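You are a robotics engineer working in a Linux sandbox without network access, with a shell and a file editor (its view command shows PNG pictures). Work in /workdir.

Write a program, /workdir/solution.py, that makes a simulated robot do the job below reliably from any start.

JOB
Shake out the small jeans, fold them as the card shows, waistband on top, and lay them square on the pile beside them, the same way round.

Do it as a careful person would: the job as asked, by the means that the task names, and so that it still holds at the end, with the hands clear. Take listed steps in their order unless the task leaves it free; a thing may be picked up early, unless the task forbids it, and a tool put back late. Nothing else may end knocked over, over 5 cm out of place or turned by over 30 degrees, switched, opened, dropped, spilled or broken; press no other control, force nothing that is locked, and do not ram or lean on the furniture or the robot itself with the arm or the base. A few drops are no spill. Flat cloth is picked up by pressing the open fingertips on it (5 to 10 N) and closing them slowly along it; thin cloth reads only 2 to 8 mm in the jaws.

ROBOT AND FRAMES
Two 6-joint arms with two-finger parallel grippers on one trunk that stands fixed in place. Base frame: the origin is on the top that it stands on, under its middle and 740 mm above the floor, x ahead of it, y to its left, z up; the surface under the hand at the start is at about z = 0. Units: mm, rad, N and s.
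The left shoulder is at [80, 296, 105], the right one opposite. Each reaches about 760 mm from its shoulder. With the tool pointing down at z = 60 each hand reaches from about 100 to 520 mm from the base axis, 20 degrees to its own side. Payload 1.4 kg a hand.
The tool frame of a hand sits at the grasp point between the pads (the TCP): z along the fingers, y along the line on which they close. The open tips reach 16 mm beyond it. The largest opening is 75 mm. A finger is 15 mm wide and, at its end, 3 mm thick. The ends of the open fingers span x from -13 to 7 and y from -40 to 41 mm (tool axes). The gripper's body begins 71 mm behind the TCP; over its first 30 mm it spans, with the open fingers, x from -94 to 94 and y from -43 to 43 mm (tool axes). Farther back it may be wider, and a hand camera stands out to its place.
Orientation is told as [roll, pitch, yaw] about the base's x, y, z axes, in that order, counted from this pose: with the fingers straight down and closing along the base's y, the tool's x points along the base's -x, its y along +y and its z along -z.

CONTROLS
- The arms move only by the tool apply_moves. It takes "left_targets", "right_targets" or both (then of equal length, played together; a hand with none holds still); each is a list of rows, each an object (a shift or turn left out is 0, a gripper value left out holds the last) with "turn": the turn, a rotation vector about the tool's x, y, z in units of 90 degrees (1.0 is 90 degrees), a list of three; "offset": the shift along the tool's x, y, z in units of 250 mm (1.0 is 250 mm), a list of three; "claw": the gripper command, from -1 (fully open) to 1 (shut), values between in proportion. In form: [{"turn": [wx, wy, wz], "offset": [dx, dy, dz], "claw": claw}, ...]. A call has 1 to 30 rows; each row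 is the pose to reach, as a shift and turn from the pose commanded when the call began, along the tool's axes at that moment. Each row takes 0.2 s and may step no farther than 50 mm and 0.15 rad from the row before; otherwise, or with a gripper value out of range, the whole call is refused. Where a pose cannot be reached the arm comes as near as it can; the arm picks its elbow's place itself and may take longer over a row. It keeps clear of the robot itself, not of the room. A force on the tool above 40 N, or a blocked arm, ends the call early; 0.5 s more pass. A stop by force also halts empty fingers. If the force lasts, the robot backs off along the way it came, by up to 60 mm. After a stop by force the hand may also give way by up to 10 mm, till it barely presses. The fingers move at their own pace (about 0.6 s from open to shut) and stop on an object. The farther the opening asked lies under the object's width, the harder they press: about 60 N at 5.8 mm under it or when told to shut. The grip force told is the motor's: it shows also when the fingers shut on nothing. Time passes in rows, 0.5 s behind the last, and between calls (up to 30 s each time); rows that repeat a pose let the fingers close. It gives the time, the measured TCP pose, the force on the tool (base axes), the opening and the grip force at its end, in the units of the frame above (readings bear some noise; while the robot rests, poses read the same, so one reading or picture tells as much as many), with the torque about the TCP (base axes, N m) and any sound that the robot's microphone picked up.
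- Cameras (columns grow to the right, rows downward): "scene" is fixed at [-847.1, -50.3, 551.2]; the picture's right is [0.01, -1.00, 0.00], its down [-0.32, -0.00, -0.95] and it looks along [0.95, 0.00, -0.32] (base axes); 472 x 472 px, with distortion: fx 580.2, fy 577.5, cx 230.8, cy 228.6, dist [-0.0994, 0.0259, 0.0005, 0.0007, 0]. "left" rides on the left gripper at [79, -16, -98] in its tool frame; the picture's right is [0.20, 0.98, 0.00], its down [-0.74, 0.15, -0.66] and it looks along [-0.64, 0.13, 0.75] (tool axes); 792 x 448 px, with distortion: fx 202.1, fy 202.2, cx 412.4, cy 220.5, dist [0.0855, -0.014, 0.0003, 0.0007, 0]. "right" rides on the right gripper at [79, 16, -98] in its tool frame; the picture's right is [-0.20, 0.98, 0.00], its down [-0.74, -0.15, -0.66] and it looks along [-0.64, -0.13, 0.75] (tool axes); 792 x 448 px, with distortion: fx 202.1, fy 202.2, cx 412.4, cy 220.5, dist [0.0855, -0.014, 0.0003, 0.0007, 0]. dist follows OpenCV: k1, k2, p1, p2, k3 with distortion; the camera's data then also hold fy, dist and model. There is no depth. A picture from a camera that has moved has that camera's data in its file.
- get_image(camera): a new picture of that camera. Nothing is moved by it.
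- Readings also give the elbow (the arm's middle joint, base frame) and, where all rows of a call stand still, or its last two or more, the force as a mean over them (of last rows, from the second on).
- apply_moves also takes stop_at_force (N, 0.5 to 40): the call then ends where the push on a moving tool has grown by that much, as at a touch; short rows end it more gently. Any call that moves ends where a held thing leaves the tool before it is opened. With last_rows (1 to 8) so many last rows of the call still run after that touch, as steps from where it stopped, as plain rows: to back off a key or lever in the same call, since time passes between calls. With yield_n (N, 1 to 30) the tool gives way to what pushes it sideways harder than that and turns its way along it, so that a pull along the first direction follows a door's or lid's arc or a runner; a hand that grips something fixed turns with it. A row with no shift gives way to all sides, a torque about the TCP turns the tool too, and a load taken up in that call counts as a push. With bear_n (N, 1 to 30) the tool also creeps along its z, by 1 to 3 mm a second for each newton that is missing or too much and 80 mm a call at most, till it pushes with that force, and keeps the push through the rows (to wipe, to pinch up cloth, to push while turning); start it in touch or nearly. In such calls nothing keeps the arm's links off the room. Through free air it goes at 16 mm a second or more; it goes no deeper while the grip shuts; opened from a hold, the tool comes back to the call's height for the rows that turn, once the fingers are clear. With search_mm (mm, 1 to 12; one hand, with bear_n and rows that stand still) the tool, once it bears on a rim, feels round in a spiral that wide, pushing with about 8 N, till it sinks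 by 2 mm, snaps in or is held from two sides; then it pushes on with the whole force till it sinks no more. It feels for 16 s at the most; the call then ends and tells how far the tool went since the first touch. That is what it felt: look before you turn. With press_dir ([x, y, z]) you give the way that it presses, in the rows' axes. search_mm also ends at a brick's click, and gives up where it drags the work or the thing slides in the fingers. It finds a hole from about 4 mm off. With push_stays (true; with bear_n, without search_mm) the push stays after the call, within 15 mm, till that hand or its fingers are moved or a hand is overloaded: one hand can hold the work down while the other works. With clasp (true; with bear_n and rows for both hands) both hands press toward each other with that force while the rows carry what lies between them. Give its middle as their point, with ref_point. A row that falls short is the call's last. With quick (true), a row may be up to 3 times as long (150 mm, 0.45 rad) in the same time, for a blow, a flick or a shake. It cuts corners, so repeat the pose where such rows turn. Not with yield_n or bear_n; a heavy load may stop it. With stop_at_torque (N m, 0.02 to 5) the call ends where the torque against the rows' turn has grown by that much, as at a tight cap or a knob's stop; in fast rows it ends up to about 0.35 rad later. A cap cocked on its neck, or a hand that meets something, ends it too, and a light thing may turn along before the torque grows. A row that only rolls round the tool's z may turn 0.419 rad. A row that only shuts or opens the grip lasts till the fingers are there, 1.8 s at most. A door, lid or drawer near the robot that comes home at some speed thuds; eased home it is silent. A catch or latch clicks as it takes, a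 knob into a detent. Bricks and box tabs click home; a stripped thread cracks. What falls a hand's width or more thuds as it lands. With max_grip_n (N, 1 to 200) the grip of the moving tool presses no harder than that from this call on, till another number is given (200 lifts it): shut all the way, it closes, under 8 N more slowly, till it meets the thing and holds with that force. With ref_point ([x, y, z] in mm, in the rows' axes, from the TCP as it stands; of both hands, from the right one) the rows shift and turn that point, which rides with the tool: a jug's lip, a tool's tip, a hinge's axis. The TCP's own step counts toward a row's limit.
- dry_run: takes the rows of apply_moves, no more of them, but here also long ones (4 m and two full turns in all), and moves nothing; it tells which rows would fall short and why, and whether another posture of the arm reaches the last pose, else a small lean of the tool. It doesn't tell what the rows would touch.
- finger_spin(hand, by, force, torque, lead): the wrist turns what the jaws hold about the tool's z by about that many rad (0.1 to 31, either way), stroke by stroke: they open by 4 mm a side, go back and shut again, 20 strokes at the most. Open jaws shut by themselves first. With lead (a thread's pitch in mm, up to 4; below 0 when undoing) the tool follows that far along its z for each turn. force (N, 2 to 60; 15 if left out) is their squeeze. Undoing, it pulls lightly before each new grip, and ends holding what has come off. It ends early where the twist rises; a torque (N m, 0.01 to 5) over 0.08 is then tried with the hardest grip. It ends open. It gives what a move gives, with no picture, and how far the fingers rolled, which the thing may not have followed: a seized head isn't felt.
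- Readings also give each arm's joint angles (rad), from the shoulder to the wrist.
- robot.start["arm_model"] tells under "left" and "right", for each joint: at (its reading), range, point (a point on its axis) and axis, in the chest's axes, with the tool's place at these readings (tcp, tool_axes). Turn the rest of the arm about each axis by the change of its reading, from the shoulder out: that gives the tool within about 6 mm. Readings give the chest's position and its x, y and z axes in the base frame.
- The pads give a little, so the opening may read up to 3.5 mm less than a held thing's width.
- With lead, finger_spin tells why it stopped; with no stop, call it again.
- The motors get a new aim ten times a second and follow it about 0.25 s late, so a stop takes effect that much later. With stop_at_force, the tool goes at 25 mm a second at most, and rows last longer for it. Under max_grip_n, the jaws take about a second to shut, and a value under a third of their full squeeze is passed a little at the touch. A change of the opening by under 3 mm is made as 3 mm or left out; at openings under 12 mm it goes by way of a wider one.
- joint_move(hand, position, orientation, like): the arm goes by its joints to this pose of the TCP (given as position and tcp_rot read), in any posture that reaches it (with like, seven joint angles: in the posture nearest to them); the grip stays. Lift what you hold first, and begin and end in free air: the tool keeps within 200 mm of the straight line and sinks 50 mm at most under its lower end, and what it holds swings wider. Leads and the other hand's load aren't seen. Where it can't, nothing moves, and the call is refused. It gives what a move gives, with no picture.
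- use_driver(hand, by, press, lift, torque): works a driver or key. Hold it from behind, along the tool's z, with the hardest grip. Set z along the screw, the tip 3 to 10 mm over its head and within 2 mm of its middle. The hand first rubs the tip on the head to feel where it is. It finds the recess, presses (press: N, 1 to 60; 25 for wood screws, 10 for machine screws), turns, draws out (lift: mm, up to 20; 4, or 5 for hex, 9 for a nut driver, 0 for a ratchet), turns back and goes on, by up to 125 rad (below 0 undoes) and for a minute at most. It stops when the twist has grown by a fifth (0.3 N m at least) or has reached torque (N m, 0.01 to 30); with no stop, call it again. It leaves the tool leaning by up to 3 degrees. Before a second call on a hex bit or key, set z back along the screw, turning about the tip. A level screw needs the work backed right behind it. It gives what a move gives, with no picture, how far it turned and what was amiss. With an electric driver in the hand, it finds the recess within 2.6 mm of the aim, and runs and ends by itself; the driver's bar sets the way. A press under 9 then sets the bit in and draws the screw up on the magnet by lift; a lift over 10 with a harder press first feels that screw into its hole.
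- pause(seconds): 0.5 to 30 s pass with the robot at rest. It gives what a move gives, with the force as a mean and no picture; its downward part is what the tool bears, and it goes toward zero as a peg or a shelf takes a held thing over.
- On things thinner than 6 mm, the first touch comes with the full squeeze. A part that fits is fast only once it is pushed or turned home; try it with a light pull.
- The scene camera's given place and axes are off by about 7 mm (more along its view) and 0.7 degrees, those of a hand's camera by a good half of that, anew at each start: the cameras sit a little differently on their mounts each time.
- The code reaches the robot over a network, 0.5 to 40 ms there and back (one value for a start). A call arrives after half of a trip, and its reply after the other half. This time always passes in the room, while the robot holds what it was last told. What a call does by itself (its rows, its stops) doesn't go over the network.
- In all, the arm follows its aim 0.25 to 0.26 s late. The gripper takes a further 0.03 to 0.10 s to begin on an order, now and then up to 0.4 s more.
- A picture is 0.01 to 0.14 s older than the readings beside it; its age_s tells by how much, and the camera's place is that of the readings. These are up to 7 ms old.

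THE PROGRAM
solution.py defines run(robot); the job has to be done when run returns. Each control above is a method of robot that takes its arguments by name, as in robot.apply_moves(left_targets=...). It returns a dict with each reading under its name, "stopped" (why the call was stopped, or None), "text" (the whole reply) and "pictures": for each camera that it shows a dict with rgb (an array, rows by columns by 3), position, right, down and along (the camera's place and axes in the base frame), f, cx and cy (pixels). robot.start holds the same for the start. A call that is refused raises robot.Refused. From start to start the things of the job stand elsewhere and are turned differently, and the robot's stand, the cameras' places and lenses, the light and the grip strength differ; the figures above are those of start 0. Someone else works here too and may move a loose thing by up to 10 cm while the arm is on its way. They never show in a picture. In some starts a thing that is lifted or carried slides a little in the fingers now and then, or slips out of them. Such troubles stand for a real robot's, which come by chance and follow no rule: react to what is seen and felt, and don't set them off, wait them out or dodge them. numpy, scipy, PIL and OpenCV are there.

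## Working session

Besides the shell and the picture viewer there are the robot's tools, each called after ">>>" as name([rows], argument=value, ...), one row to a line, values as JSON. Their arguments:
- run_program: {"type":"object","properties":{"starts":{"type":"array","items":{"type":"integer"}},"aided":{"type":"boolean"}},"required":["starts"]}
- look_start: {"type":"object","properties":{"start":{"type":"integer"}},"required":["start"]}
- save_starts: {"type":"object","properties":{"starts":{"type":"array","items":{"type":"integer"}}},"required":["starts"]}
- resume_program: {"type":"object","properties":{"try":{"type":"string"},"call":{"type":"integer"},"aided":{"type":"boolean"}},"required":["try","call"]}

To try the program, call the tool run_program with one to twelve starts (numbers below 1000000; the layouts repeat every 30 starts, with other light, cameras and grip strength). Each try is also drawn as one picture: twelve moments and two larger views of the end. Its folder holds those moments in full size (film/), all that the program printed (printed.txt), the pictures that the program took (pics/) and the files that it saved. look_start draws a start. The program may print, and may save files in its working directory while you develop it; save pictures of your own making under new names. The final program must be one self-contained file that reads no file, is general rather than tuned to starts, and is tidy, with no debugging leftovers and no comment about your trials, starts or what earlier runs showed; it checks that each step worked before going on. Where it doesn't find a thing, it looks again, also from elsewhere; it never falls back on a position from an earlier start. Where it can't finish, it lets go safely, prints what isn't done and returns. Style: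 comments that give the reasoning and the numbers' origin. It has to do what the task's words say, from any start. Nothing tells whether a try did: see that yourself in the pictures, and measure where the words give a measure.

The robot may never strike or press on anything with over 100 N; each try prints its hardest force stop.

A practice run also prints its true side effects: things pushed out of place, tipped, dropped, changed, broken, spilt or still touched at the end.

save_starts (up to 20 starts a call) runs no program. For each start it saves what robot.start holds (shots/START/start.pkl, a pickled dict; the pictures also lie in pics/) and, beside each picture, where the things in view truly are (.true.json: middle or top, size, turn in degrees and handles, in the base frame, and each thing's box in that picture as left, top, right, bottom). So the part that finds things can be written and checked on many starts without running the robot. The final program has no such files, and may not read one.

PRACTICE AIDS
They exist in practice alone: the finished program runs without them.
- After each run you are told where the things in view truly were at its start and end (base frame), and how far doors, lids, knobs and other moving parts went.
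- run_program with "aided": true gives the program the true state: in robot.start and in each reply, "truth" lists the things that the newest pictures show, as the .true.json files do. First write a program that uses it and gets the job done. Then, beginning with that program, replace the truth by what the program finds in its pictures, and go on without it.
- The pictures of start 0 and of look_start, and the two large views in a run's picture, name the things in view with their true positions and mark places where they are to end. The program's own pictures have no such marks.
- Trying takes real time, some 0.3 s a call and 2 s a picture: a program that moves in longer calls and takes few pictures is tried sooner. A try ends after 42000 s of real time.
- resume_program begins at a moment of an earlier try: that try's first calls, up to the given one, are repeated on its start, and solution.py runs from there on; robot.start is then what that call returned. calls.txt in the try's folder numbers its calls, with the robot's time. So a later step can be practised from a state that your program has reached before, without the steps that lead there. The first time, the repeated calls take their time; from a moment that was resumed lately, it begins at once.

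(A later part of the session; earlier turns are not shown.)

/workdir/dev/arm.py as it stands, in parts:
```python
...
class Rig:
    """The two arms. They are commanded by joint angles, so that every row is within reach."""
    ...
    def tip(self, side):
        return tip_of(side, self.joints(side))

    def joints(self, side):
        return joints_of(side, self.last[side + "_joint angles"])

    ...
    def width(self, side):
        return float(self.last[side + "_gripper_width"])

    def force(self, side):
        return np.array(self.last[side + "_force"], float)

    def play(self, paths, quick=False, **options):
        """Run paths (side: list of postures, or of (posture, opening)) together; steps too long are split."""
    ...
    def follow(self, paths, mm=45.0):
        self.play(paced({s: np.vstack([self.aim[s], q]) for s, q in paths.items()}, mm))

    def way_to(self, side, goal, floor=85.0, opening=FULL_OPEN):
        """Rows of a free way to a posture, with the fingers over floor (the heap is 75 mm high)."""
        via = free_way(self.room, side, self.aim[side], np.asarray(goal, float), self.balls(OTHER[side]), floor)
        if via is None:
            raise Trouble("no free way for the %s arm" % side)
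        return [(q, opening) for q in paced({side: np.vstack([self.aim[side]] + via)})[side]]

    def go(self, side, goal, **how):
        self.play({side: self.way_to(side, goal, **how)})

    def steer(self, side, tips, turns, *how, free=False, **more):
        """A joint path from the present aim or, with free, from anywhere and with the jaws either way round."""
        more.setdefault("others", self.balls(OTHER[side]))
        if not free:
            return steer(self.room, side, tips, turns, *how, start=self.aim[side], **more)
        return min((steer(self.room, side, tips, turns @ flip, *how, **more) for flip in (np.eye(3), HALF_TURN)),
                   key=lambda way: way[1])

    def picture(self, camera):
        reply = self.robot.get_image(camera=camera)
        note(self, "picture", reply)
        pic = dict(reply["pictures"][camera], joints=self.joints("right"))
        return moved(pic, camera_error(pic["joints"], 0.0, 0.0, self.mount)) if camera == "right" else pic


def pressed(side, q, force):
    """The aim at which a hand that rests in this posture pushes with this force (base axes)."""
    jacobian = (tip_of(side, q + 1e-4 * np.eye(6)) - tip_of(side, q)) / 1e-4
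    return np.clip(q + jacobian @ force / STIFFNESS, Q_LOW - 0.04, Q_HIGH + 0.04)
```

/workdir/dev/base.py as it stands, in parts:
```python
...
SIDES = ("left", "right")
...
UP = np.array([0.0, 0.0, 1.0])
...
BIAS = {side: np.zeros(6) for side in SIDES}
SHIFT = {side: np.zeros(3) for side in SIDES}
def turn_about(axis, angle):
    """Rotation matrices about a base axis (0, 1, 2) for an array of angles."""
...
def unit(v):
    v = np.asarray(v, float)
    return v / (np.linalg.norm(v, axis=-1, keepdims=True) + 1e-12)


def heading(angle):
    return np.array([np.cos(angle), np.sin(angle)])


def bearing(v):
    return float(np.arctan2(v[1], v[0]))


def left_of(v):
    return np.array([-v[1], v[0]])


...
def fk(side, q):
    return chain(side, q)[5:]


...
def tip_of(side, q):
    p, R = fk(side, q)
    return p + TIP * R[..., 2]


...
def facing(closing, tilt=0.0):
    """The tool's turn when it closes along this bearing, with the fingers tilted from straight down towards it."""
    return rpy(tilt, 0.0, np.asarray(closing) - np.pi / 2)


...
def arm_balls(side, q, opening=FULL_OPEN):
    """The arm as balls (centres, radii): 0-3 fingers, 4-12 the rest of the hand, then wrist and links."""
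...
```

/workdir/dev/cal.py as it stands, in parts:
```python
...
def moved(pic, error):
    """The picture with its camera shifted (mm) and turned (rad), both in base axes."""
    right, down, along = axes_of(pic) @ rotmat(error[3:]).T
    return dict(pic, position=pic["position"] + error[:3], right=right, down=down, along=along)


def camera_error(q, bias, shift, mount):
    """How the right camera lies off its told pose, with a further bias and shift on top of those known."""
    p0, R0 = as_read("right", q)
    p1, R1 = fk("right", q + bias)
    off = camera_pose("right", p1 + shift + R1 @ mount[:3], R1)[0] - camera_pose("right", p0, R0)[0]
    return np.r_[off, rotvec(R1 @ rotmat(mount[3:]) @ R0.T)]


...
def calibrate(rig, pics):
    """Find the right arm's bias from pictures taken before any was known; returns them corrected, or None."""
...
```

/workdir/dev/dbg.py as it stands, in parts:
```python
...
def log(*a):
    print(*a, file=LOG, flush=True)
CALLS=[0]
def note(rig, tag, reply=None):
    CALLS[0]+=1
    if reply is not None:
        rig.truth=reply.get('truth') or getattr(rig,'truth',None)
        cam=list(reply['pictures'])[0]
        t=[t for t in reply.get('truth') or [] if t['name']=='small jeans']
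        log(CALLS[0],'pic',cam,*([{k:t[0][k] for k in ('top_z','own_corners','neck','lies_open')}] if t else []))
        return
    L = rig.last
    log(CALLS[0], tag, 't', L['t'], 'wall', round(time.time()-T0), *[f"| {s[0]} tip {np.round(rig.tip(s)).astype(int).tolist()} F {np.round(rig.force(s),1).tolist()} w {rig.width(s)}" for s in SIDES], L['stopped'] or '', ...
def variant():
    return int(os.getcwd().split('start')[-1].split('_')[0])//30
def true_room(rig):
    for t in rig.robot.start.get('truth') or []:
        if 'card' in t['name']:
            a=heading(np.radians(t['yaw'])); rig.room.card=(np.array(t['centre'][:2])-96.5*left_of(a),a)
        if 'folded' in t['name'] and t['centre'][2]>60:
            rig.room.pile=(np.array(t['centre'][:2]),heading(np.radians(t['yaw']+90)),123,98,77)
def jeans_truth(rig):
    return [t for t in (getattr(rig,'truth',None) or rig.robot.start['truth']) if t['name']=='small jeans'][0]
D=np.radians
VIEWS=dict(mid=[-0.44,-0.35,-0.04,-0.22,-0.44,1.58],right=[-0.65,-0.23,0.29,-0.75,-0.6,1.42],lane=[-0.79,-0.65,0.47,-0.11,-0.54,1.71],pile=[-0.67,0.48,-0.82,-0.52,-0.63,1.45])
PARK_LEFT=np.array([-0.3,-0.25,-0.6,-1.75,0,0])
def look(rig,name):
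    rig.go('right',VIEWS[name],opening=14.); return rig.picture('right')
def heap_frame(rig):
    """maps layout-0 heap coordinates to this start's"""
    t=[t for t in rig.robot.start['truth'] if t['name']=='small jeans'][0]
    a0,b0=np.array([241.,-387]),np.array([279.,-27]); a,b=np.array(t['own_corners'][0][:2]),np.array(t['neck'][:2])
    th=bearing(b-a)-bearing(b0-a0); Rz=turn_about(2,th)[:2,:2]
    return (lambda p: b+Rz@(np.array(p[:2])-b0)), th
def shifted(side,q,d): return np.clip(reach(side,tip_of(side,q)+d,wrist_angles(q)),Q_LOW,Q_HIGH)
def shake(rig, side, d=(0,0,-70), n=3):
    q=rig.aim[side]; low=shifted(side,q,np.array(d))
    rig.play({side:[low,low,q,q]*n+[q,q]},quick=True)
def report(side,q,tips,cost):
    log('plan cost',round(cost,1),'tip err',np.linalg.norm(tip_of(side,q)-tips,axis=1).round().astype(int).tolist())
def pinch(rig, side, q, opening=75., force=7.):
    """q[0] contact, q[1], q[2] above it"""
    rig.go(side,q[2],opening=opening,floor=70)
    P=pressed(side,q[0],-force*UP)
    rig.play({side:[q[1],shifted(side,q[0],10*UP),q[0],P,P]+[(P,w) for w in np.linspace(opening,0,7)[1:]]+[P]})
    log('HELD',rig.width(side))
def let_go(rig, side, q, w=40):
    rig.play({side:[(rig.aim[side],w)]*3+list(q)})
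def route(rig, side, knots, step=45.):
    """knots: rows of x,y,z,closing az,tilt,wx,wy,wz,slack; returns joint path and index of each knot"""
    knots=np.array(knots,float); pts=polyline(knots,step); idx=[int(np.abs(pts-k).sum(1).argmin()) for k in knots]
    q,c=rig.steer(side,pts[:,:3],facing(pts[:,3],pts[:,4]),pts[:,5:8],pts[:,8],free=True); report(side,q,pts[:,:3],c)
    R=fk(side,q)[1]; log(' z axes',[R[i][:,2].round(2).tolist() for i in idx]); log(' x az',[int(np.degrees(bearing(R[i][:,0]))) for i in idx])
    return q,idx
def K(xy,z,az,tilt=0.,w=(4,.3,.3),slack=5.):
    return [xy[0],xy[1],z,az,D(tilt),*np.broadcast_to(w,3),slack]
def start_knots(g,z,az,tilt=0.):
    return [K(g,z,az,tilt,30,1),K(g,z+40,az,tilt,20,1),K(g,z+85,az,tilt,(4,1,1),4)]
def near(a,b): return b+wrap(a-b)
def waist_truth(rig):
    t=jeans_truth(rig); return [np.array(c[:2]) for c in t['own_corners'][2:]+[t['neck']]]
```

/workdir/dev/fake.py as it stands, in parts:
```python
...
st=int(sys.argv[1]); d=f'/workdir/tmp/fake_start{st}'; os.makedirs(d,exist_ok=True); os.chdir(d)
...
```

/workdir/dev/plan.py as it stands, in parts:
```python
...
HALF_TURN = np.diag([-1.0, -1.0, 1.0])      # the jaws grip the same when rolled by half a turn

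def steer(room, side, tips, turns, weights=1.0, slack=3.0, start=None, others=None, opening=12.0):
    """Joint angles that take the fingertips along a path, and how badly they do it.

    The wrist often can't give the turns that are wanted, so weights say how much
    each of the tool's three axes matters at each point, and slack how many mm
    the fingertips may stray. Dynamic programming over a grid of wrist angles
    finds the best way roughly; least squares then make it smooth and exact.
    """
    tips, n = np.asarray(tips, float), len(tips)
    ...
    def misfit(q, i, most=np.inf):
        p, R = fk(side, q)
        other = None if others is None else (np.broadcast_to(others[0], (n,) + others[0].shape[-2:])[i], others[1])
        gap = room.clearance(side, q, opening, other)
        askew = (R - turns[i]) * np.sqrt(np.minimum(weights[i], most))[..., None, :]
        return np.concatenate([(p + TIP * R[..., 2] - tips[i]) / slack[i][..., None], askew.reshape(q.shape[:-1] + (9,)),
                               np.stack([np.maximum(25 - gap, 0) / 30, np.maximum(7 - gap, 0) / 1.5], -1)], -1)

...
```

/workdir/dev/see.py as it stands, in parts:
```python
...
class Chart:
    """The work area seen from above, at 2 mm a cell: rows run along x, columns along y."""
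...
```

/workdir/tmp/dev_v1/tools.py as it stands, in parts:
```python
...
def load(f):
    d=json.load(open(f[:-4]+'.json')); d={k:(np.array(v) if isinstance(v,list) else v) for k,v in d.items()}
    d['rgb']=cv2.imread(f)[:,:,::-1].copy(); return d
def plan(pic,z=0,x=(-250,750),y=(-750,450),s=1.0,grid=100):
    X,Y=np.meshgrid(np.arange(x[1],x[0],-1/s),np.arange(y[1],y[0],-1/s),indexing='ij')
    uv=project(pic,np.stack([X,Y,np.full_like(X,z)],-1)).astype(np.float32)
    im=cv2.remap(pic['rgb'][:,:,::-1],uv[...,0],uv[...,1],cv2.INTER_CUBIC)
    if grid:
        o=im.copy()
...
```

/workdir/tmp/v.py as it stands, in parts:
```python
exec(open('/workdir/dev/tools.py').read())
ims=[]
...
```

View /workdir/tmp/a.png

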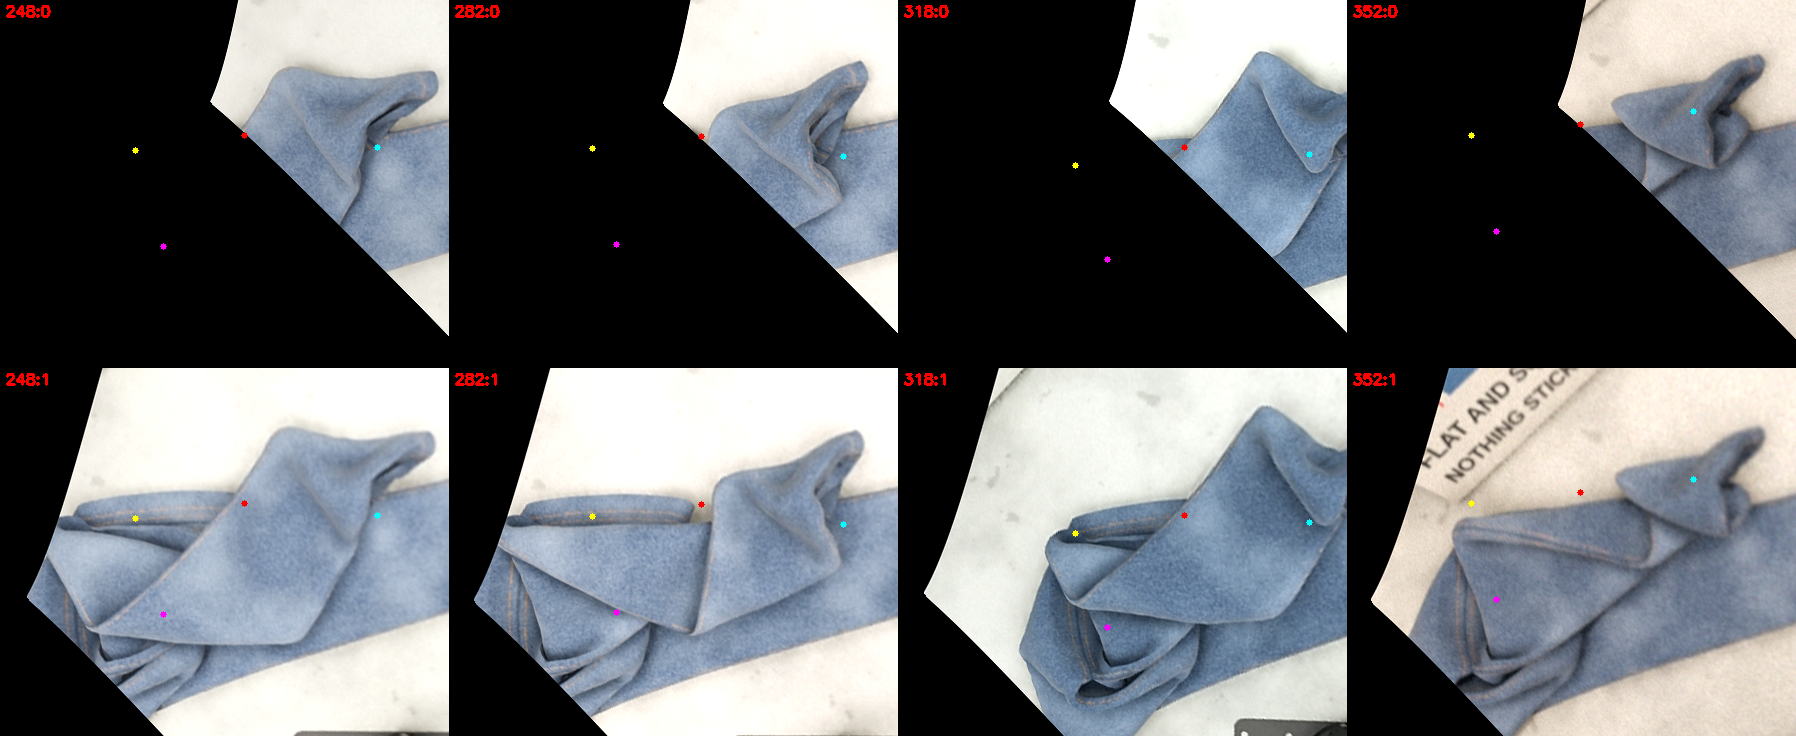

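```bash
cd /workdir/dev; python3 - <<'E'
s=open('dbg.py').read()
s=s[:s.index("VIEWS=dict")]+'''VIEWS=dict(left=[0.5,-0.4,0,-0.22,-0.25,1.9],right=[-0.35,-0.4,0,-0.22,-0.25,1.9],mid0=[0.19,-0.37,0.19,-0.15,-0.62,0.25],pile=[-0.67,0.48,-0.82,-0.52,-0.63,1.45],centre=[0.05,-0.4,0,-0.22,-0.25,1.9])
'''+s[s.index("PARK_LEFT="):]
a=s.index("def pinch"); b=s.index("def let_go")
s=s[:a]+'''def pinch(rig, side, q, opening=75., force=7., rows=5):
    """q[0] contact, q[1], q[2] above it"""
    low=shifted(side,q[0],22*UP); want=tip_of(side,low)
    rig.play({side:rig.way_to(side,q[2],opening=opening,floor=70)+[q[1],low,low]})
    off=np.zeros(6)
    for k in range(2):
        log('  hover err',(rig.tip(side)-want).round(1),'dq',np.degrees(rig.joints(side)-low).round(1))
        if np.linalg.norm((rig.tip(side)-want)[:2])<2.: break
        off+=0.8*(low-rig.joints(side)); rig.play({side:[low+off]*2})
    P=lambda f:pressed(side,q[0]+off,-f*UP)
    rig.play({side:[shifted(side,q[0],10*UP)+off,q[0]+off,P(force-1.5)]})
    log('  contact err',(rig.tip(side)-tip_of(side,q[0])).round(1))
    try: rig.play({side:[(P(force+f),w) for f,w in zip(np.linspace(-1,1.5,rows),np.linspace(opening,0,rows+1)[1:])]+[P(force)]})
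    except Trouble as e:
        log('  trouble',e); rig.play({side:[(P(force),0.),P(force+1)]})
    log('HELD',rig.width(side),'err',(rig.tip(side)-tip_of(side,q[0])).round(1))
    return rig.width(side)
def survey(rig):
    first=dict(rig.robot.start['pictures']['right'],joints=rig.joints('right'))
    rig.go('left',PARK_LEFT)
    pics=[first]+[look(rig,n) for n in ('pile','right','mid0','left')]
    pics=calibrate(rig,pics)
    pickle.dump((BIAS,SHIFT,rig.mount),open('cal.pkl','wb'))
    return pics
'''+s[b:]
s=s.replace("""        log(CALLS[0],'pic',cam,*([{k:t[0][k] for k in ('top_z','own_corners','neck','lies_open')}] if t else []))""","""        log(CALLS[0],'pic',cam,*([{k:np.round(t[0][k]).astype(int).tolist() for k in ('top_z','own_corners','neck')}] if t else []))""")
s=s.replace("""*[f"| {s[0]} tip {np.round(rig.tip(s)).astype(int).tolist()} F {np.round(rig.force(s),1).tolist()} w {rig.width(s)}" for s in SIDES]""","""*[f"| tip {np.round(rig.tip(s)).astype(int).tolist()} F {np.round(rig.force(s),1).tolist()} w {rig.width(s)}" for s in SIDES[1:]]""")
s=s.replace("""    q,c=rig.steer(side,pts[:,:3],facing(pts[:,3],pts[:,4]),pts[:,5:8],pts[:,8],free=True); report(side,q,pts[:,:3],c)
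    R=fk(side,q)[1]; log(' z axes',[R[i][:,2].round(2).tolist() for i in idx]); log(' x az',[int(np.degrees(bearing(R[i][:,0]))) for i in idx])""","""    q,c=rig.steer(side,pts[:,:3],facing(pts[:,3],pts[:,4]),pts[:,5:8],pts[:,8],free=True)
    R=fk(side,q)[1]; W=facing(pts[:,3],pts[:,4]); log(' plan',round(c,1),'tip err',np.linalg.norm(tip_of(side,q)-pts[:,:3],axis=1)[idx].round().astype(int).tolist(),'x err',[int(np.degrees(np.arccos(min(1,abs(R[i][:,0]@W[i][:,0]))))) for i in idx],'tilt',[int(np.degrees(np.arctan2(R[i][:2,2]@heading(pts[i,3]),-R[i][2,2]))) for i in idx])""")
s+='''def guarded(f):
    def run(robot):
        try: f(robot)
        except Exception:
            import traceback; log(traceback.format_exc()); print('crash')
    return run
'''
open('dbg.py','w').write(s)
s=open('tools.py').read()
s=s.replace("d['rgb']=cv2.imread(f)[:,:,::-1].copy(); return d","""d['rgb']=cv2.imread(f)[:,:,::-1].copy()
    c=os.path.dirname(f)+'/../cams.pkl'
    if os.path.exists(c) and f.endswith('right.png'):
        for k,v in pickle.load(open(c,'rb')):
            if np.abs(k-d['position']).max()<0.11: d.update(v)
    return d""")
open('tools.py','w').write(s)
s=open('dbg.py').read()
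s=s.replace("""def look(rig,name):
    rig.go('right',VIEWS[name],opening=14.); return rig.picture('right')""","""CAMS=[]
def keep_cams(rig):
    pickle.dump([(np.array(p['position']),{k:v for k,v in dict(moved(p,camera_error(p['joints'],0.,0.,rig.mount)),rgb=0).items() if k in('position','right','down','along','joints')}) for p in CAMS],open('cams.pkl','wb'))
def look(rig,name):
    rig.go('right',VIEWS[name],opening=14.); return rig.picture('right')""")
s=s.replace("""        cam=list(reply['pictures'])[0]
""","""        cam=list(reply['pictures'])[0]
        if cam=='right': CAMS.append(dict(reply['pictures'][cam],joints=rig.joints('right'))); keep_cams(rig)
""")
s=s.replace("pickle.dump((BIAS,SHIFT,rig.mount),open('cal.pkl','wb'))","pickle.dump((BIAS,SHIFT,rig.mount),open('cal.pkl','wb')); keep_cams(rig)")
open('dbg.py','w').write(s)
E
cat > e10.py <<'E'

side='right'
AL=D(-64); LANE=heading(AL); W=np.array([140,50.]); P=lambda s,t=0:W+s*LANE+t*left_of(LANE)
firm=(8,.1,.2); loose=(.6,.1,.2)
def peel(rig,H,th,kind):
    g=H([317,-105]); a=th+D(102); c=H([190,-90])
    if kind==0: rest=[K(c,290,a,0,loose,10),K([60,-150],200,a,0,loose,15),K([-10,-140],70,a,0,loose,10),K([-10,-140],170,a,0,loose,15)]
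    else:
        e=H([215,-400]); rest=[K(c,300,a,0,loose,10),K((c+e)/2,220,a-.6,0,loose,15),K(e,45,a-1.2,0,loose,10),K(e,130,a-1.2,0,loose,15)]
    q,i=route(rig,side,start_knots(g,6,a)+rest)
    pinch(rig,side,q); rig.follow({side:q[:i[-2]+1]},40); let_go(rig,side,q[i[-2]+1:],50)
def band_of(rig,k):
    t=jeans_truth(rig); c=np.array(t['own_corners'][2+k][:2]); neck=np.array(t['neck'][:2]); w=unit(neck-c); n=left_of(w)
    n=n*np.sign(n@(c-np.array(t['centre'][:2]))); w=unit(neck+12*n-c); n=left_of(w)*np.sign(left_of(w)@n)
    return c,w,n
def spread(rig,k,s,kind):
    c,w,n=band_of(rig,k); g=c+w*s+n*6; az=bearing(n); hand=np.sign(left_of(n)@w)   # +1: the band runs to the left
    cl=near(AL if hand>0 else AL+np.pi,az); f=hand; log('spread',k,s,kind,'hand',hand)
    t1=-107+s+45
    top=[K((g+P(130))/2,400,(az+cl)/2,0,loose,15),K(P(130),665,cl,-f*60,firm,6),K(P(0),520,cl,-f*60,firm,6)]
    if kind==0: lay=[K(P(300,t1),170,cl,-f*40,firm),K(P(370,t1),70,cl,-f*40,firm),K(P(420,t1),20,cl,-f*30,(20,1,1),3)]
    if kind==1: lay=[K(P(290,130),200,cl,-f*40,firm),K(P(370,30),95,cl-.4,-f*35,firm),K(P(420,t1-10),20,cl-.4,-f*30,(20,1,1),3)]
    if kind==2: lay=[K(P(330,120),190,cl-.6,-f*30,firm),K(P(390,30),95,cl-1.2,-f*30,firm),K(P(420,t1-10),20,cl-1.2,-f*30,(20,1,1),3)]
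    e=lay[-1]; out=heading(e[3])*f
    q,i=route(rig,side,start_knots(g,3,az)+top+lay+[K(e[:2]+out*20,55,e[3],-f*30),K(e[:2]+out*30,110,e[3],-f*30)],55)
    if pinch(rig,side,q,45.)<1: let_go(rig,side,q[1:3]); return
    rig.follow({side:q[:i[4]+1]}); shake(rig,side,n=2); rig.picture('scene')
    rig.follow({side:q[i[4]:i[6]+1]},40); rig.picture('scene'); rig.follow({side:q[i[6]:i[-3]+1]},35); let_go(rig,side,q[i[-3]+1:],30)
def halve(rig):
    t=jeans_truth(rig); c1,c2,neck=waist_truth(rig)
    if (c2-c1)@left_of(LANE)<0: c1,c2=c2,c1
    b=unit(c2-c1); l=left_of(b); az=bearing(b); g=c1+30*l-4*b; e=c2+30*l-14*b; M=lambda k:g+(e-g)*k
    q,i=route(rig,side,start_knots(g,3,az)[:2]+[K(M(.2),80,az,0,firm),K(M(.55),95,az,-15,firm),K(M(.9),55,az,-25,firm),K(e,16,az,-25,(20,2,2),2),K(e+15*b,50,az,-25),K(e+25*b,110,az,-25)],35)
    pinch(rig,side,q,45.); rig.follow({side:q[:i[-3]+1]},30); let_go(rig,side,q[i[-3]+1:],25)
    return b
def lay_strip(rig,b):
    c1,c2,neck=waist_truth(rig); n=-left_of(b); c=(c1+c2)/2; g=c-38*b+n*(min(c1@n,c2@n)-c@n+4); az=bearing(n); cl=near(AL,az)
    q,i=route(rig,side,start_knots(g,4,az)+[K((g+W)/2,430,cl,-30,loose,15),K(P(-20),670,cl,-70,firm,6),K(P(30),595,cl,-70,firm,6),K(P(410),235,cl,-20,firm,4),
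        K(P(340),200,cl,0,firm,3),K(P(250),130,cl,20,firm,3),K(P(190),26,cl,30,(20,2,2),2),K(P(170),60,cl,30),K(P(160),120,cl,30)],55)
    pinch(rig,side,q,45.); rig.follow({side:q[:i[4]+1]}); shake(rig,side,n=2); rig.picture('scene')
    rig.follow({side:q[i[4]:i[6]+1]},35); rig.picture('scene'); rig.picture('right'); rig.follow({side:q[i[6]:i[-3]+1]},35); let_go(rig,side,q[i[-3]+1:],30)
def carry(rig,ch,tilt,depth):
    pts=ch.POINTS[ch.denim]; st=np.c_[(pts-W)@LANE,(pts-W)@left_of(LANE)]; st=st[(abs(st[:,1])<130)&(st[:,0]<460)&(st[:,0]>150)]
    end=np.percentile(st[:,0],99); sel=st[(st[:,0]>end-60)]; mid=np.percentile(sel[:,1],[2,98]); log('fold at',end,mid)
    az=AL+np.pi; g=P(end-depth,mid.mean()); m,v=rig.room.pile[:2]; cl=near(bearing(v),az); T=lambda t:m+v*t
    q,i=route(rig,side,start_knots(g,5+37*np.sin(D(tilt)),az,tilt)+[K(g-120*LANE,300,az,20,loose,10),K(g-60*LANE,500,az-.3,50,loose,15),K(T(-95),510,cl,60,firm),K(T(-50),450,cl,60,firm),K(T(120),300,cl,50,firm),
        K(T(30),255,cl,40,firm),K(T(-55),180,cl,35,firm),K(T(-100),108,cl,30,(20,1,1),2),K(T(-125),135,cl,30),K(T(-135),200,cl,30)])
    pinch(rig,side,q,75.,9); rig.follow({side:q[:i[5]+1]}); rig.picture('scene'); rig.follow({side:q[i[5]:i[7]+1]},35); rig.picture('scene'); rig.follow({side:q[i[7]:i[-3]+1]},30); rig.picture('right'); let_go(rig,side,q[i[-3]+1:],45)
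@guarded
def run(robot):
    rig = Rig(robot); true_room(rig); V=variant()%12
    survey(rig)
    H,th=heap_frame(rig)
    peel(rig,H,th,V%2); look(rig,'left')
    s,kind=[(100,0),(55,0),(15,0),(15,1),(15,2),(30,1)][V//2]
    k=0
    for attempt in range(2):
        spread(rig,k,s,kind); look(rig,'centre')
        c1,c2,neck=waist_truth(rig); log('BAND',np.linalg.norm(c1-c2))
        if np.linalg.norm(c1-c2)>195: break
    b=halve(rig); look(rig,'centre')
    lay_strip(rig,b); look(rig,'left'); ch=Chart(look(rig,'centre'),12.)
    carry(rig,ch,*[(0,5),(15,8),(25,12)][V%3]); look(rig,'pile')
E
./mk.sh base.py plan.py arm.py vis.py see.py cal.py dbg.py e10.py; cd ..; time python3 dev/fake.py 8; cut -c1-200 tmp/fake_start8/log.txt
```

```text
1 move t 5.1 wall 0 | tip [397, -297, 106] F [-1.0, -0.4, 0.3] w 74.9 
2 move t 8.6 wall 0 | tip [539, -497, 346] F [-1.0, -0.4, 0.3] w 14.0 
3 pic right {'top_z': 74, 'own_corners': [[230, -415, 10], [313, -148, 5], [301, -153, 8], [206, -82, 2]], 'neck': [288, -58, 3]}
4 move t 10.5 wall 0 | tip [344, -313, 311] F [-1.0, -0.4, 0.3] w 14.0 
5 pic right {'top_z': 74, 'own_corners': [[230, -415, 10], [313, -148, 5], [301, -153, 8], [206, -82, 2]], 'neck': [288, -58, 3]}
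6 move t 14.2 wall 0 | tip [220, -152, 236] F [-1.0, -0.4, 0.3] w 14.0 
7 pic right {'top_z': 74, 'own_corners': [[230, -415, 10], [313, -148, 5], [301, -153, 8], [206, -82, 2]], 'neck': [288, -58, 3]}
8 move t 16.7 wall 0 | tip [257, -95, 311] F [-1.0, -0.4, 0.3] w 14.0 
9 pic right {'top_z': 74, 'own_corners': [[230, -415, 10], [313, -148, 5], [301, -153, 8], [206, -82, 2]], 'neck': [288, -58, 3]}
calibration 500 0.02 [-0. -0.  0. -0. -0.  0.] [ 0. -0.  0.] [-0.  0. -0. -0.  0. -0.]
 plan 2.7 tip err [0, 0, 0, 0, 2, 1, 0] x err [0, 0, 2, 22, 9, 10, 7] tilt [0, 0, 1, 26, 23, -1, 14]
10 move t 20.2 wall 4 | tip [322, -138, 28] F [-1.0, -0.4, 0.3] w 75.0 
  hover err [0. 0. 0.] dq [ 0. -0.  0. -0. -0. -0.]
11 move t 21.3 wall 4 | tip [322, -140, -3] F [-1.0, -0.4, 0.3] w 75.0 
  contact err [ 0.3 -1.6 -9.4]
12 move t 23.0 wall 4 | tip [322, -140, -6] F [-1.0, -0.4, 0.3] w 8.0 
HELD 8.0 err [  0.3  -2.  -11.9]
13 move t 26.9 wall 4 | tip [-10, -140, 70] F [-1.0, -0.4, 0.3] w 8.0 
14 move t 28.8 wall 4 | tip [-10, -140, 170] F [-1.0, -0.4, 0.3] w 50.0 
15 move t 31.7 wall 4 | tip [257, -95, 311] F [-1.0, -0.4, 0.3] w 14.0 
16 pic right {'top_z': 74, 'own_corners': [[230, -415, 10], [313, -148, 5], [301, -153, 8], [206, -82, 2]], 'neck': [288, -58, 3]}
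spread 0 100 0 hand 1.0
 plan 26.6 tip err [0, 0, 0, 1, 1, 0, 0, 0, 0, 0, 0] x err [0, 0, 1, 53, 26, 0, 9, 0, 0, 1, 5] tilt [0, 0, 2, -32, -99, -84, -21, -23, -23, -18, -13]
17 move t 37.2 wall 8 | tip [306, -53, 25] F [-1.0, -0.4, 0.3] w 45.0 
  hover err [-0.  0. -0.] dq [ 0. -0.  0. -0. -0. -0.]
18 move t 38.3 wall 8 | tip [302, -53, -8] F [-1.0, -0.4, 0.3] w 45.0 
  contact err [ -3.6   0.2 -11.3]
19 move t 40.0 wall 8 | tip [301, -53, -11] F [-1.0, -0.4, 0.3] w 8.0 
HELD 8.0 err [ -4.6   0.2 -14.4]
20 move t 45.1 wall 8 | tip [197, -66, 664] F [-1.0, -0.4, 0.3] w 8.0 
21 move t 47.6 wall 8 | tip [197, -66, 664] F [-1.0, -0.4, 0.3] w 8.0 
22 pic scene {'top_z': 74, 'own_corners': [[230, -415, 10], [313, -148, 5], [301, -153, 8], [206, -82, 2]], 'neck': [288, -58, 3]}
23 move t 51.7 wall 8 | tip [306, -203, 170] F [-1.0, -0.4, 0.3] w 8.0 
24 pic scene {'top_z': 74, 'own_corners': [[230, -415, 10], [313, -148, 5], [301, -153, 8], [206, -82, 2]], 'neck': [288, -58, 3]}
25 move t 53.4 wall 8 | tip [358, -311, 20] F [-1.0, -0.4, 0.3] w 8.0 
26 move t 55.1 wall 8 | tip [371, -338, 110] F [-1.0, -0.4, 0.3] w 30.0 
27 move t 59.0 wall 8 | tip [326, -201, 311] F [-1.0, -0.4, 0.3] w 14.0 
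28 pic right {'top_z': 74, 'own_corners': [[230, -415, 10], [313, -148, 5], [301, -153, 8], [206, -82, 2]], 'neck': [288, -58, 3]}
BAND 118.6001686339442
spread 0 100 0 hand 1.0
 plan 26.6 tip err [0, 0, 0, 1, 1, 0, 0, 0, 0, 0, 0] x err [0, 0, 1, 53, 26, 0, 9, 0, 0, 1, 5] tilt [0, 0, 2, -32, -99, -84, -21, -23, -23, -18, -13]
29 move t 65.1 wall 11 | tip [306, -53, 25] F [-1.0, -0.4, 0.3] w 45.0 
  hover err [-0.  0. -0.] dq [ 0. -0.  0. -0. -0. -0.]
30 move t 66.2 wall 11 | tip [302, -53, -8] F [-1.0, -0.4, 0.3] w 45.0 
  contact err [ -3.6   0.2 -11.3]
31 move t 67.9 wall 11 | tip [301, -53, -11] F [-1.0, -0.4, 0.3] w 8.0 
HELD 8.0 err [ -4.6   0.2 -14.4]
32 move t 73.0 wall 11 | tip [197, -66, 664] F [-1.0, -0.4, 0.3] w 8.0 
33 move t 75.5 wall 11 | tip [197, -66, 664] F [-1.0, -0.4, 0.3] w 8.0 
34 pic scene {'top_z': 74, 'own_corners': [[230, -415, 10], [313, -148, 5], [301, -153, 8], [206, -82, 2]], 'neck': [288, -58, 3]}
35 move t 79.6 wall 11 | tip [306, -203, 170] F [-1.0, -0.4, 0.3] w 8.0 
36 pic scene {'top_z': 74, 'own_corners': [[230, -415, 10], [313, -148, 5], [301, -153, 8], [206, -82, 2]], 'neck': [288, -58, 3]}
37 move t 81.3 wall 11 | tip [358, -311, 20] F [-1.0, -0.4, 0.3] w 8.0 
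38 move t 83.0 wall 11 | tip [371, -338, 110] F [-1.0, -0.4, 0.3] w 30.0 
39 move t 86.9 wall 11 | tip [326, -201, 311] F [-1.0, -0.4, 0.3] w 14.0 
40 pic right {'top_z': 74, 'own_corners': [[230, -415, 10], [313, -148, 5], [301, -153, 8], [206, -82, 2]], 'neck': [288, -58, 3]}
BAND 118.6001686339442
 plan 0.7 tip err [0, 0, 0, 0, 0, 0, 0, 0] x err [0, 0, 0, 1, 0, 1, 0, 3] tilt [0, 0, -4, -6, -16, -22, -20, -16]
41 move t 92.0 wall 12 | tip [221, -56, 25] F [-1.0, -0.4, 0.3] w 45.0 
  hover err [-0. -0.  0.] dq [ 0. -0.  0. -0. -0. -0.]
42 move t 93.1 wall 12 | tip [221, -56, -6] F [-1.0, -0.4, 0.3] w 45.0 
  contact err [ 0.1 -0.2 -8.7]
43 move t 94.8 wall 12 | tip [221, -56, -8] F [-1.0, -0.4, 0.3] w 8.0 
HELD 8.0 err [  0.2  -0.3 -11. ]
44 move t 96.9 wall 12 | tip [308, -121, 16] F [-1.0, -0.4, 0.3] w 8.0 
45 move t 98.6 wall 12 | tip [328, -136, 110] F [-1.0, -0.4, 0.3] w 25.0 
46 move t 103.1 wall 12 | tip [326, -201, 311] F [-1.0, -0.4, 0.3] w 14.0 
47 pic right {'top_z': 74, 'own_corners': [[230, -415, 10], [313, -148, 5], [301, -153, 8], [206, -82, 2]], 'neck': [288, -58, 3]}
 plan 37.1 tip err [0, 0, 0, 0, 1, 0, 0, 0, 0, 0, 0, 0] x err [0, 0, 2, 21, 7, 3, 8, 10, 1, 0, 0, 4] tilt [0, 0, -1, -66, -107, -92, 31, 21, 17, 25, 21, 15]
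48 move t 106.2 wall 16 | tip [221, -98, 26] F [-1.0, -0.4, 0.3] w 45.0 
  hover err [-0. -0.  0.] dq [-0.  0. -0.  0. -0. -0.]
49 move t 107.3 wall 16 | tip [219, -105, -4] F [-1.0, -0.4, 0.3] w 45.0 
  contact err [-1.4 -7.  -7.9]
50 move t 109.0 wall 16 | tip [219, -107, -6] F [-1.0, -0.4, 0.3] w 8.0 
HELD 8.0 err [ -1.8  -9.  -10.1]
51 move t 113.5 wall 16 | tip [131, 68, 670] F [-1.0, -0.4, 0.3] w 8.0 
52 move t 116.0 wall 16 | tip [131, 68, 670] F [-1.0, -0.4, 0.3] w 8.0 
53 pic scene {'top_z': 74, 'own_corners': [[230, -415, 10], [313, -148, 5], [301, -153, 8], [206, -82, 2]], 'neck': [288, -58, 3]}
54 move t 121.5 wall 16 | tip [320, -318, 235] F [-1.0, -0.4, 0.3] w 8.0 
55 pic scene {'top_z': 74, 'own_corners': [[230, -415, 10], [313, -148, 5], [301, -153, 8], [206, -82, 2]], 'neck': [288, -58, 3]}
56 pic right {'top_z': 74, 'own_corners': [[230, -415, 10], [313, -148, 5], [301, -153, 8], [206, -82, 2]], 'neck': [288, -58, 3]}
57 move t 123.8 wall 16 | tip [223, -121, 26] F [-1.0, -0.4, 0.3] w 8.0 
58 move t 125.5 wall 16 | tip [210, -94, 120] F [-1.0, -0.4, 0.3] w 30.0 
59 move t 129.0 wall 16 | tip [257, -95, 311] F [-1.0, -0.4, 0.3] w 14.0 
60 pic right {'top_z': 74, 'own_corners': [[230, -415, 10], [313, -148, 5], [301, -153, 8], [206, -82, 2]], 'neck': [288, -58, 3]}
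61 move t 130.3 wall 16 | tip [326, -201, 311] F [-1.0, -0.4, 0.3] w 14.0 
62 pic right {'top_z': 74, 'own_corners': [[230, -415, 10], [313, -148, 5], [301, -153, 8], [206, -82, 2]], 'neck': [288, -58, 3]}
fold at 456.9037903680695 [-56.90930129  -7.12435751]
 plan 45.7 tip err [0, 0, 0, 2, 1, 0, 0, 0, 0, 1, 0, 1, 1] x err [0, 0, 0, 47, 77, 28, 21, 4, 8, 11, 10, 15, 23] tilt [0, 0, -1, 0, 43, 96, 95, 84, 78, 70, 45, 45, 47]
63 move t 135.0 wall 20 | tip [309, -370, 27] F [-1.0, -0.4, 0.3] w 75.0 
  hover err [ 0.  0. -0.] dq [ 0.  0. -0.  0. -0. -0.]
64 move t 136.1 wall 20 | tip [309, -367, -5] F [-1.0, -0.4, 0.3] w 75.0 
  contact err [ -0.9   3.7 -10.3]
65 move t 137.8 wall 20 | tip [308, -366, -7] F [-1.0, -0.4, 0.3] w 8.0 
HELD 8.0 err [ -1.1   4.5 -12.3]
66 move t 143.7 wall 20 | tip [462, -583, 510] F [-1.0, -0.4, 0.3] w 8.0 
67 pic scene {'top_z': 74, 'own_corners': [[230, -415, 10], [313, -148, 5], [301, -153, 8], [206, -82, 2]], 'neck': [288, -58, 3]}
68 move t 146.0 wall 20 | tip [614, -431, 300] F [-1.0, -0.4, 0.3] w 8.0 
69 pic scene {'top_z': 74, 'own_corners': [[230, -415, 10], [313, -148, 5], [301, -153, 8], [206, -82, 2]], 'neck': [288, -58, 3]}
70 move t 148.7 wall 20 | tip [458, -587, 108] F [-1.0, -0.4, 0.3] w 8.0 
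71 pic right {'top_z': 74, 'own_corners': [[230, -415, 10], [313, -148, 5], [301, -153, 8], [206, -82, 2]], 'neck': [288, -58, 3]}
72 move t 150.4 wall 20 | tip [433, -611, 200] F [-1.0, -0.4, 0.3] w 45.0 
73 move t 152.3 wall 20 | tip [539, -497, 346] F [-1.0, -0.4, 0.3] w 14.0 
74 pic right {'top_z': 74, 'own_corners': [[230, -415, 10], [313, -148, 5], [301, -153, 8], [206, -82, 2]], 'neck': [288, -58, 3]}
real	0m21.239s
user	0m21.593s
sys	0m1.958s
```

```bash
cd /workdir/dev; python3 - <<'E'
s=open('plan.py').read()
s=s.replace("start=None, others=None, opening=12.0):","start=None, others=None, opening=12.0, grip=np.eye(3)):")
s=s.replace("askew = (R - turns[i])","askew = (R @ grip - turns[i])")
open('plan.py','w').write(s)
s=open('arm.py').read()
s=s.replace("def steer(self, side, tips, turns, *how, free=False, **more):","def steer(self, side, tips, turns, *how, free=False, lean=0.0, **more):")
s=s.replace("return min((steer(self.room, side, tips, turns @ flip, *how, **more) for flip in (np.eye(3), HALF_TURN)),","return min((steer(self.room, side, tips, turns, *how, grip=flip @ turn_about(1, lean), **more) for flip in (np.eye(3), HALF_TURN)),")
open('arm.py','w').write(s)
s=open('dbg.py').read()
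s=s.replace("def route(rig, side, knots, step=45.):","def route(rig, side, knots, step=45., lean=0.):")
s=s.replace("pts[:,8],free=True)\n    R=fk(side,q)[1]; W=facing(pts[:,3],pts[:,4]);","pts[:,8],free=True,lean=lean)\n    R=fk(side,q)[1]; W=facing(pts[:,3],pts[:,4]); R=R@(np.eye(3) if R[0][:,1]@W[0][:,1]>0 else HALF_TURN)@turn_about(1,lean);")
open('dbg.py','w').write(s)
E
cat > ../tmp/t.py <<'E'
import os; os.chdir('/workdir/tmp')
exec(open('/workdir/solution.py').read())
log=print
class R0: pass
for st in (8,22,0):
    r=R0(); r.start=pickle.load(open(f'/workdir/shots/{st}/start.pkl','rb')); import json
    r.start['truth']=json.load(open(f'/workdir/shots/{st}/pics/000_scene.true.json'))['things']
    rig=Rig(r); true_room(rig); rig.balls=lambda s:arm_balls('left',PARK_LEFT)
    for lean in (-35,-25,0,25):
        tilt=15
        az=AL+np.pi; g=P(390,0); m,v=rig.room.pile[:2]; cl=near(bearing(v),az); T=lambda t:m+v*t
        print(st,m,lean,end='')
        q,i=route(rig,side,start_knots(g,5+37*np.sin(D(tilt)),az,tilt)+[K(g-120*LANE,300,az,20,loose,10),K(g-60*LANE,490,az-.3,50,loose,15),K(T(-95),495,cl,60,firm),K(T(-50),450,cl,60,firm),K(T(120),300,cl,50,firm),
        K(T(30),255,cl,40,firm),K(T(-55),180,cl,35,firm),K(T(-100),108,cl,30,(20,1,1),2),K(T(-125),135,cl,30),K(T(-135),200,cl,30)],lean=D(lean))
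        print('   z0',fk(side,q[0])[1][:,2].round(2))
E
./mk.sh base.py plan.py arm.py vis.py see.py cal.py dbg.py e10.py; python3 ../tmp/t.py
```

```text
8 [ 529. -516.] -35 plan 183.3 tip err [0, 0, 0, 0, 0, 0, 0, 1, 1, 0, 0, 0, 0] x err [9, 20, 18, 73, 83, 65, 59, 39, 42, 47, 46, 50, 53] tilt [12, 8, -6, -10, -173, 95, 92, 86, 71, 76, 47, 58, 64]
   z0 [-0.47 -0.04 -0.88]
8 [ 529. -516.] -25 plan 123.8 tip err [0, 0, 0, 0, 1, 2, 1, 1, 0, 0, 0, 0, 0] x err [1, 9, 10, 62, 86, 55, 48, 27, 32, 36, 35, 39, 43] tilt [13, 9, -2, 9, 121, 94, 90, 85, 74, 75, 49, 56, 66]
   z0 [-0.47 -0.   -0.88]
8 [ 529. -516.] 0 plan 37.4 tip err [0, 0, 0, 0, 1, 1, 0, 0, 0, 0, 0, 0, 0] x err [0, 1, 2, 38, 60, 29, 22, 4, 7, 11, 10, 14, 22] tilt [14, 14, 11, 25, 70, 93, 90, 82, 78, 69, 46, 46, 50]
   z0 [-0.1   0.23 -0.97]
8 [ 529. -516.] 25 plan 9.5 tip err [0, 0, 0, 0, 1, 0, 0, 0, 0, 0, 0, 0, 0] x err [0, 0, 1, 15, 35, 10, 2, 1, 1, 0, 1, 1, 7] tilt [15, 14, 13, 32, 63, 89, 86, 64, 53, 39, 30, 30, 32]
   z0 [ 0.27  0.4  -0.88]
22 [ 494. -481.] -35 plan 157.3 tip err [0, 0, 0, 0, 1, 2, 0, 1, 0, 0, 0, 0, 0] x err [8, 18, 19, 72, 83, 66, 58, 33, 37, 40, 40, 45, 52] tilt [12, 8, -4, -3, -174, 100, 83, 76, 71, 67, 49, 48, 54]
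   z0 [-0.48 -0.05 -0.88]
22 [ 494. -481.] -25 plan 99.2 tip err [0, 0, 0, 0, 1, 1, 0, 0, 0, 0, 0, 0, 0] x err [0, 5, 12, 62, 84, 54, 47, 22, 26, 30, 29, 33, 41] tilt [14, 11, 3, 19, 109, 88, 82, 80, 74, 64, 45, 43, 48]
   z0 [-0.48  0.02 -0.88]
22 [ 494. -481.] 0 plan 30.2 tip err [0, 0, 0, 0, 1, 1, 0, 0, 0, 0, 0, 0, 0] x err [0, 0, 1, 38, 59, 29, 22, 2, 4, 7, 6, 9, 17] tilt [15, 14, 11, 25, 71, 87, 84, 75, 70, 54, 41, 40, 42]
   z0 [-0.12  0.23 -0.97]
22 [ 494. -481.] 25 plan 8.3 tip err [0, 0, 0, 0, 1, 0, 0, 0, 0, 0, 0, 0, 0] x err [0, 0, 1, 15, 35, 8, 1, 1, 0, 0, 1, 1, 6] tilt [15, 14, 13, 32, 63, 84, 81, 58, 48, 37, 29, 29, 31]
   z0 [ 0.27  0.4  -0.88]
0 [ 459. -445.] -35 plan 126.2 tip err [0, 0, 0, 0, 1, 1, 0, 0, 0, 0, 0, 0, 0] x err [5, 12, 20, 72, 86, 64, 55, 27, 32, 37, 33, 39, 49] tilt [12, 9, 0, 15, -178, 84, 76, 76, 72, 55, 34, 33, 36]
   z0 [-0.52 -0.09 -0.85]
0 [ 459. -445.] -25 plan 92.2 tip err [0, 0, 0, 0, 1, 0, 0, 0, 0, 1, 0, 0, 0] x err [2, 9, 10, 62, 86, 57, 47, 18, 22, 28, 26, 30, 39] tilt [13, 9, -2, 9, 121, 89, 79, 75, 72, 63, 40, 39, 41]
   z0 [-0.46 -0.02 -0.89]
0 [ 459. -445.] 0 plan 25.4 tip err [0, 0, 0, 0, 1, 0, 0, 0, 0, 0, 0, 0, 0] x err [0, 0, 1, 38, 59, 30, 20, 1, 2, 4, 0, 4, 14] tilt [14, 14, 11, 25, 71, 83, 80, 67, 58, 44, 33, 32, 33]
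   z0 [-0.11  0.22 -0.97]
0 [ 459. -445.] 25 plan 7.6 tip err [0, 0, 0, 0, 1, 0, 0, 0, 0, 0, 0, 0, 0] x err [0, 0, 1, 15, 35, 6, 1, 2, 0, 0, 1, 1, 6] tilt [15, 14, 13, 32, 63, 81, 77, 55, 46, 35, 28, 28, 30]
   z0 [ 0.27  0.4  -0.88]
```

```bash
cd /workdir/dev; python3 - <<'E'
s=open('e10.py').read()
s=s.replace("K(g-60*LANE,500,az-.3,50,loose,15),K(T(-95),510,cl,60,firm)","K(g-60*LANE,490,az-.3,50,loose,15),K(T(-95),500,cl,60,firm)").replace("K(T(-135),200,cl,30)])","K(T(-135),200,cl,30)],lean=D(25))")
open('e10.py','w').write(s)
E
./mk.sh base.py plan.py arm.py vis.py see.py cal.py dbg.py e10.py; cd ..; for s in 42 190 335; do python3 dev/fake.py $s; grep "plan\|Error\|Trouble" tmp/fake_start$s/log.txt | cut -c1-180; done
```

```text
 plan 3.4 tip err [0, 0, 0, 0, 4, 0, 0] x err [0, 0, 2, 20, 25, 2, 7] tilt [0, 0, 1, 34, 17, -7, -3]
 plan 26.6 tip err [0, 0, 0, 1, 1, 0, 0, 0, 0, 0, 0] x err [0, 0, 1, 53, 26, 0, 9, 0, 0, 1, 5] tilt [0, 0, 2, -32, -99, -84, -21, -23, -23, -19, -13]
 plan 26.6 tip err [0, 0, 0, 1, 1, 0, 0, 0, 0, 0, 0] x err [0, 0, 1, 53, 26, 0, 9, 0, 0, 1, 5] tilt [0, 0, 2, -32, -99, -84, -21, -23, -23, -19, -13]
 plan 0.7 tip err [0, 0, 0, 0, 0, 0, 0, 0] x err [0, 0, 0, 1, 0, 1, 0, 3] tilt [0, 0, -4, -6, -16, -22, -20, -16]
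 plan 37.2 tip err [0, 0, 0, 0, 1, 0, 0, 0, 0, 0, 0, 0] x err [0, 0, 2, 21, 7, 3, 8, 10, 1, 0, 0, 4] tilt [0, 0, -1, -66, -107, -92, 31, 21, 17, 25, 21, 15]
 plan 12.6 tip err [0, 0, 0, 0, 1, 0, 0, 0, 0, 0, 0, 0, 0] x err [0, 0, 1, 25, 52, 10, 2, 1, 1, 0, 1, 1, 7] tilt [15, 14, 12, 13, 40, 90, 87, 64, 53, 39, 30, 30, 32]
 plan 2.9 tip err [0, 0, 0, 0, 1, 1, 0] x err [0, 0, 2, 29, 10, 11, 6] tilt [0, 0, 0, 24, 23, 0, 16]
 plan 32.3 tip err [0, 0, 0, 0, 1, 0, 0, 0, 0, 0, 0] x err [0, 0, 1, 60, 27, 2, 19, 2, 1, 2, 4] tilt [-1, -1, 0, -10, -99, -84, -37, -29, -19, -17, -15]
 plan 32.3 tip err [0, 0, 0, 0, 1, 0, 0, 0, 0, 0, 0] x err [0, 0, 1, 60, 27, 2, 19, 2, 1, 2, 4] tilt [-1, -1, 0, -10, -99, -84, -37, -29, -19, -17, -15]
 plan 0.8 tip err [0, 0, 0, 0, 0, 0, 0, 0] x err [0, 0, 0, 1, 0, 0, 0, 3] tilt [0, 0, -3, -5, -16, -22, -19, -15]
 plan 37.4 tip err [0, 0, 0, 1, 1, 0, 0, 0, 0, 0, 0, 0] x err [0, 0, 2, 22, 7, 3, 8, 10, 1, 0, 0, 4] tilt [0, 0, -1, -65, -107, -92, 33, 23, 18, 25, 22, 16]
 plan 11.6 tip err [0, 0, 0, 0, 1, 0, 0, 0, 0, 0, 0, 0, 0] x err [0, 0, 0, 25, 53, 9, 1, 1, 0, 0, 1, 1, 6] tilt [0, 0, 0, 11, 39, 84, 82, 58, 49, 37, 29, 29, 31]
 plan 2.7 tip err [0, 0, 0, 0, 1, 0, 0] x err [0, 0, 2, 19, 20, 2, 6] tilt [0, 0, 1, 33, 17, -7, -2]
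 plan 33.7 tip err [0, 0, 0, 0, 2, 0, 0, 0, 0, 0, 0] x err [3, 3, 3, 59, 27, 3, 20, 2, 3, 2, 4] tilt [-1, 0, 0, -23, -99, -84, -37, -28, -18, -16, -14]
 plan 33.7 tip err [0, 0, 0, 0, 2, 0, 0, 0, 0, 0, 0] x err [3, 3, 3, 59, 27, 3, 20, 2, 3, 2, 4] tilt [-1, 0, 0, -23, -99, -84, -37, -28, -18, -16, -14]
 plan 0.8 tip err [0, 0, 0, 0, 0, 0, 0, 0] x err [0, 0, 1, 1, 1, 1, 1, 4] tilt [0, 0, -3, -5, -13, -18, -16, -13]
 plan 37.0 tip err [0, 0, 0, 0, 1, 0, 0, 0, 0, 0, 0, 0] x err [0, 0, 2, 20, 7, 3, 8, 10, 1, 0, 0, 4] tilt [0, 0, -1, -66, -107, -92, 31, 21, 17, 25, 21, 15]
 plan 9.7 tip err [0, 0, 0, 0, 1, 0, 0, 0, 0, 0, 0, 0, 0] x err [0, 0, 1, 20, 43, 8, 1, 1, 0, 0, 1, 1, 6] tilt [25, 24, 21, 24, 54, 85, 82, 58, 49, 37, 29, 30, 31]
```

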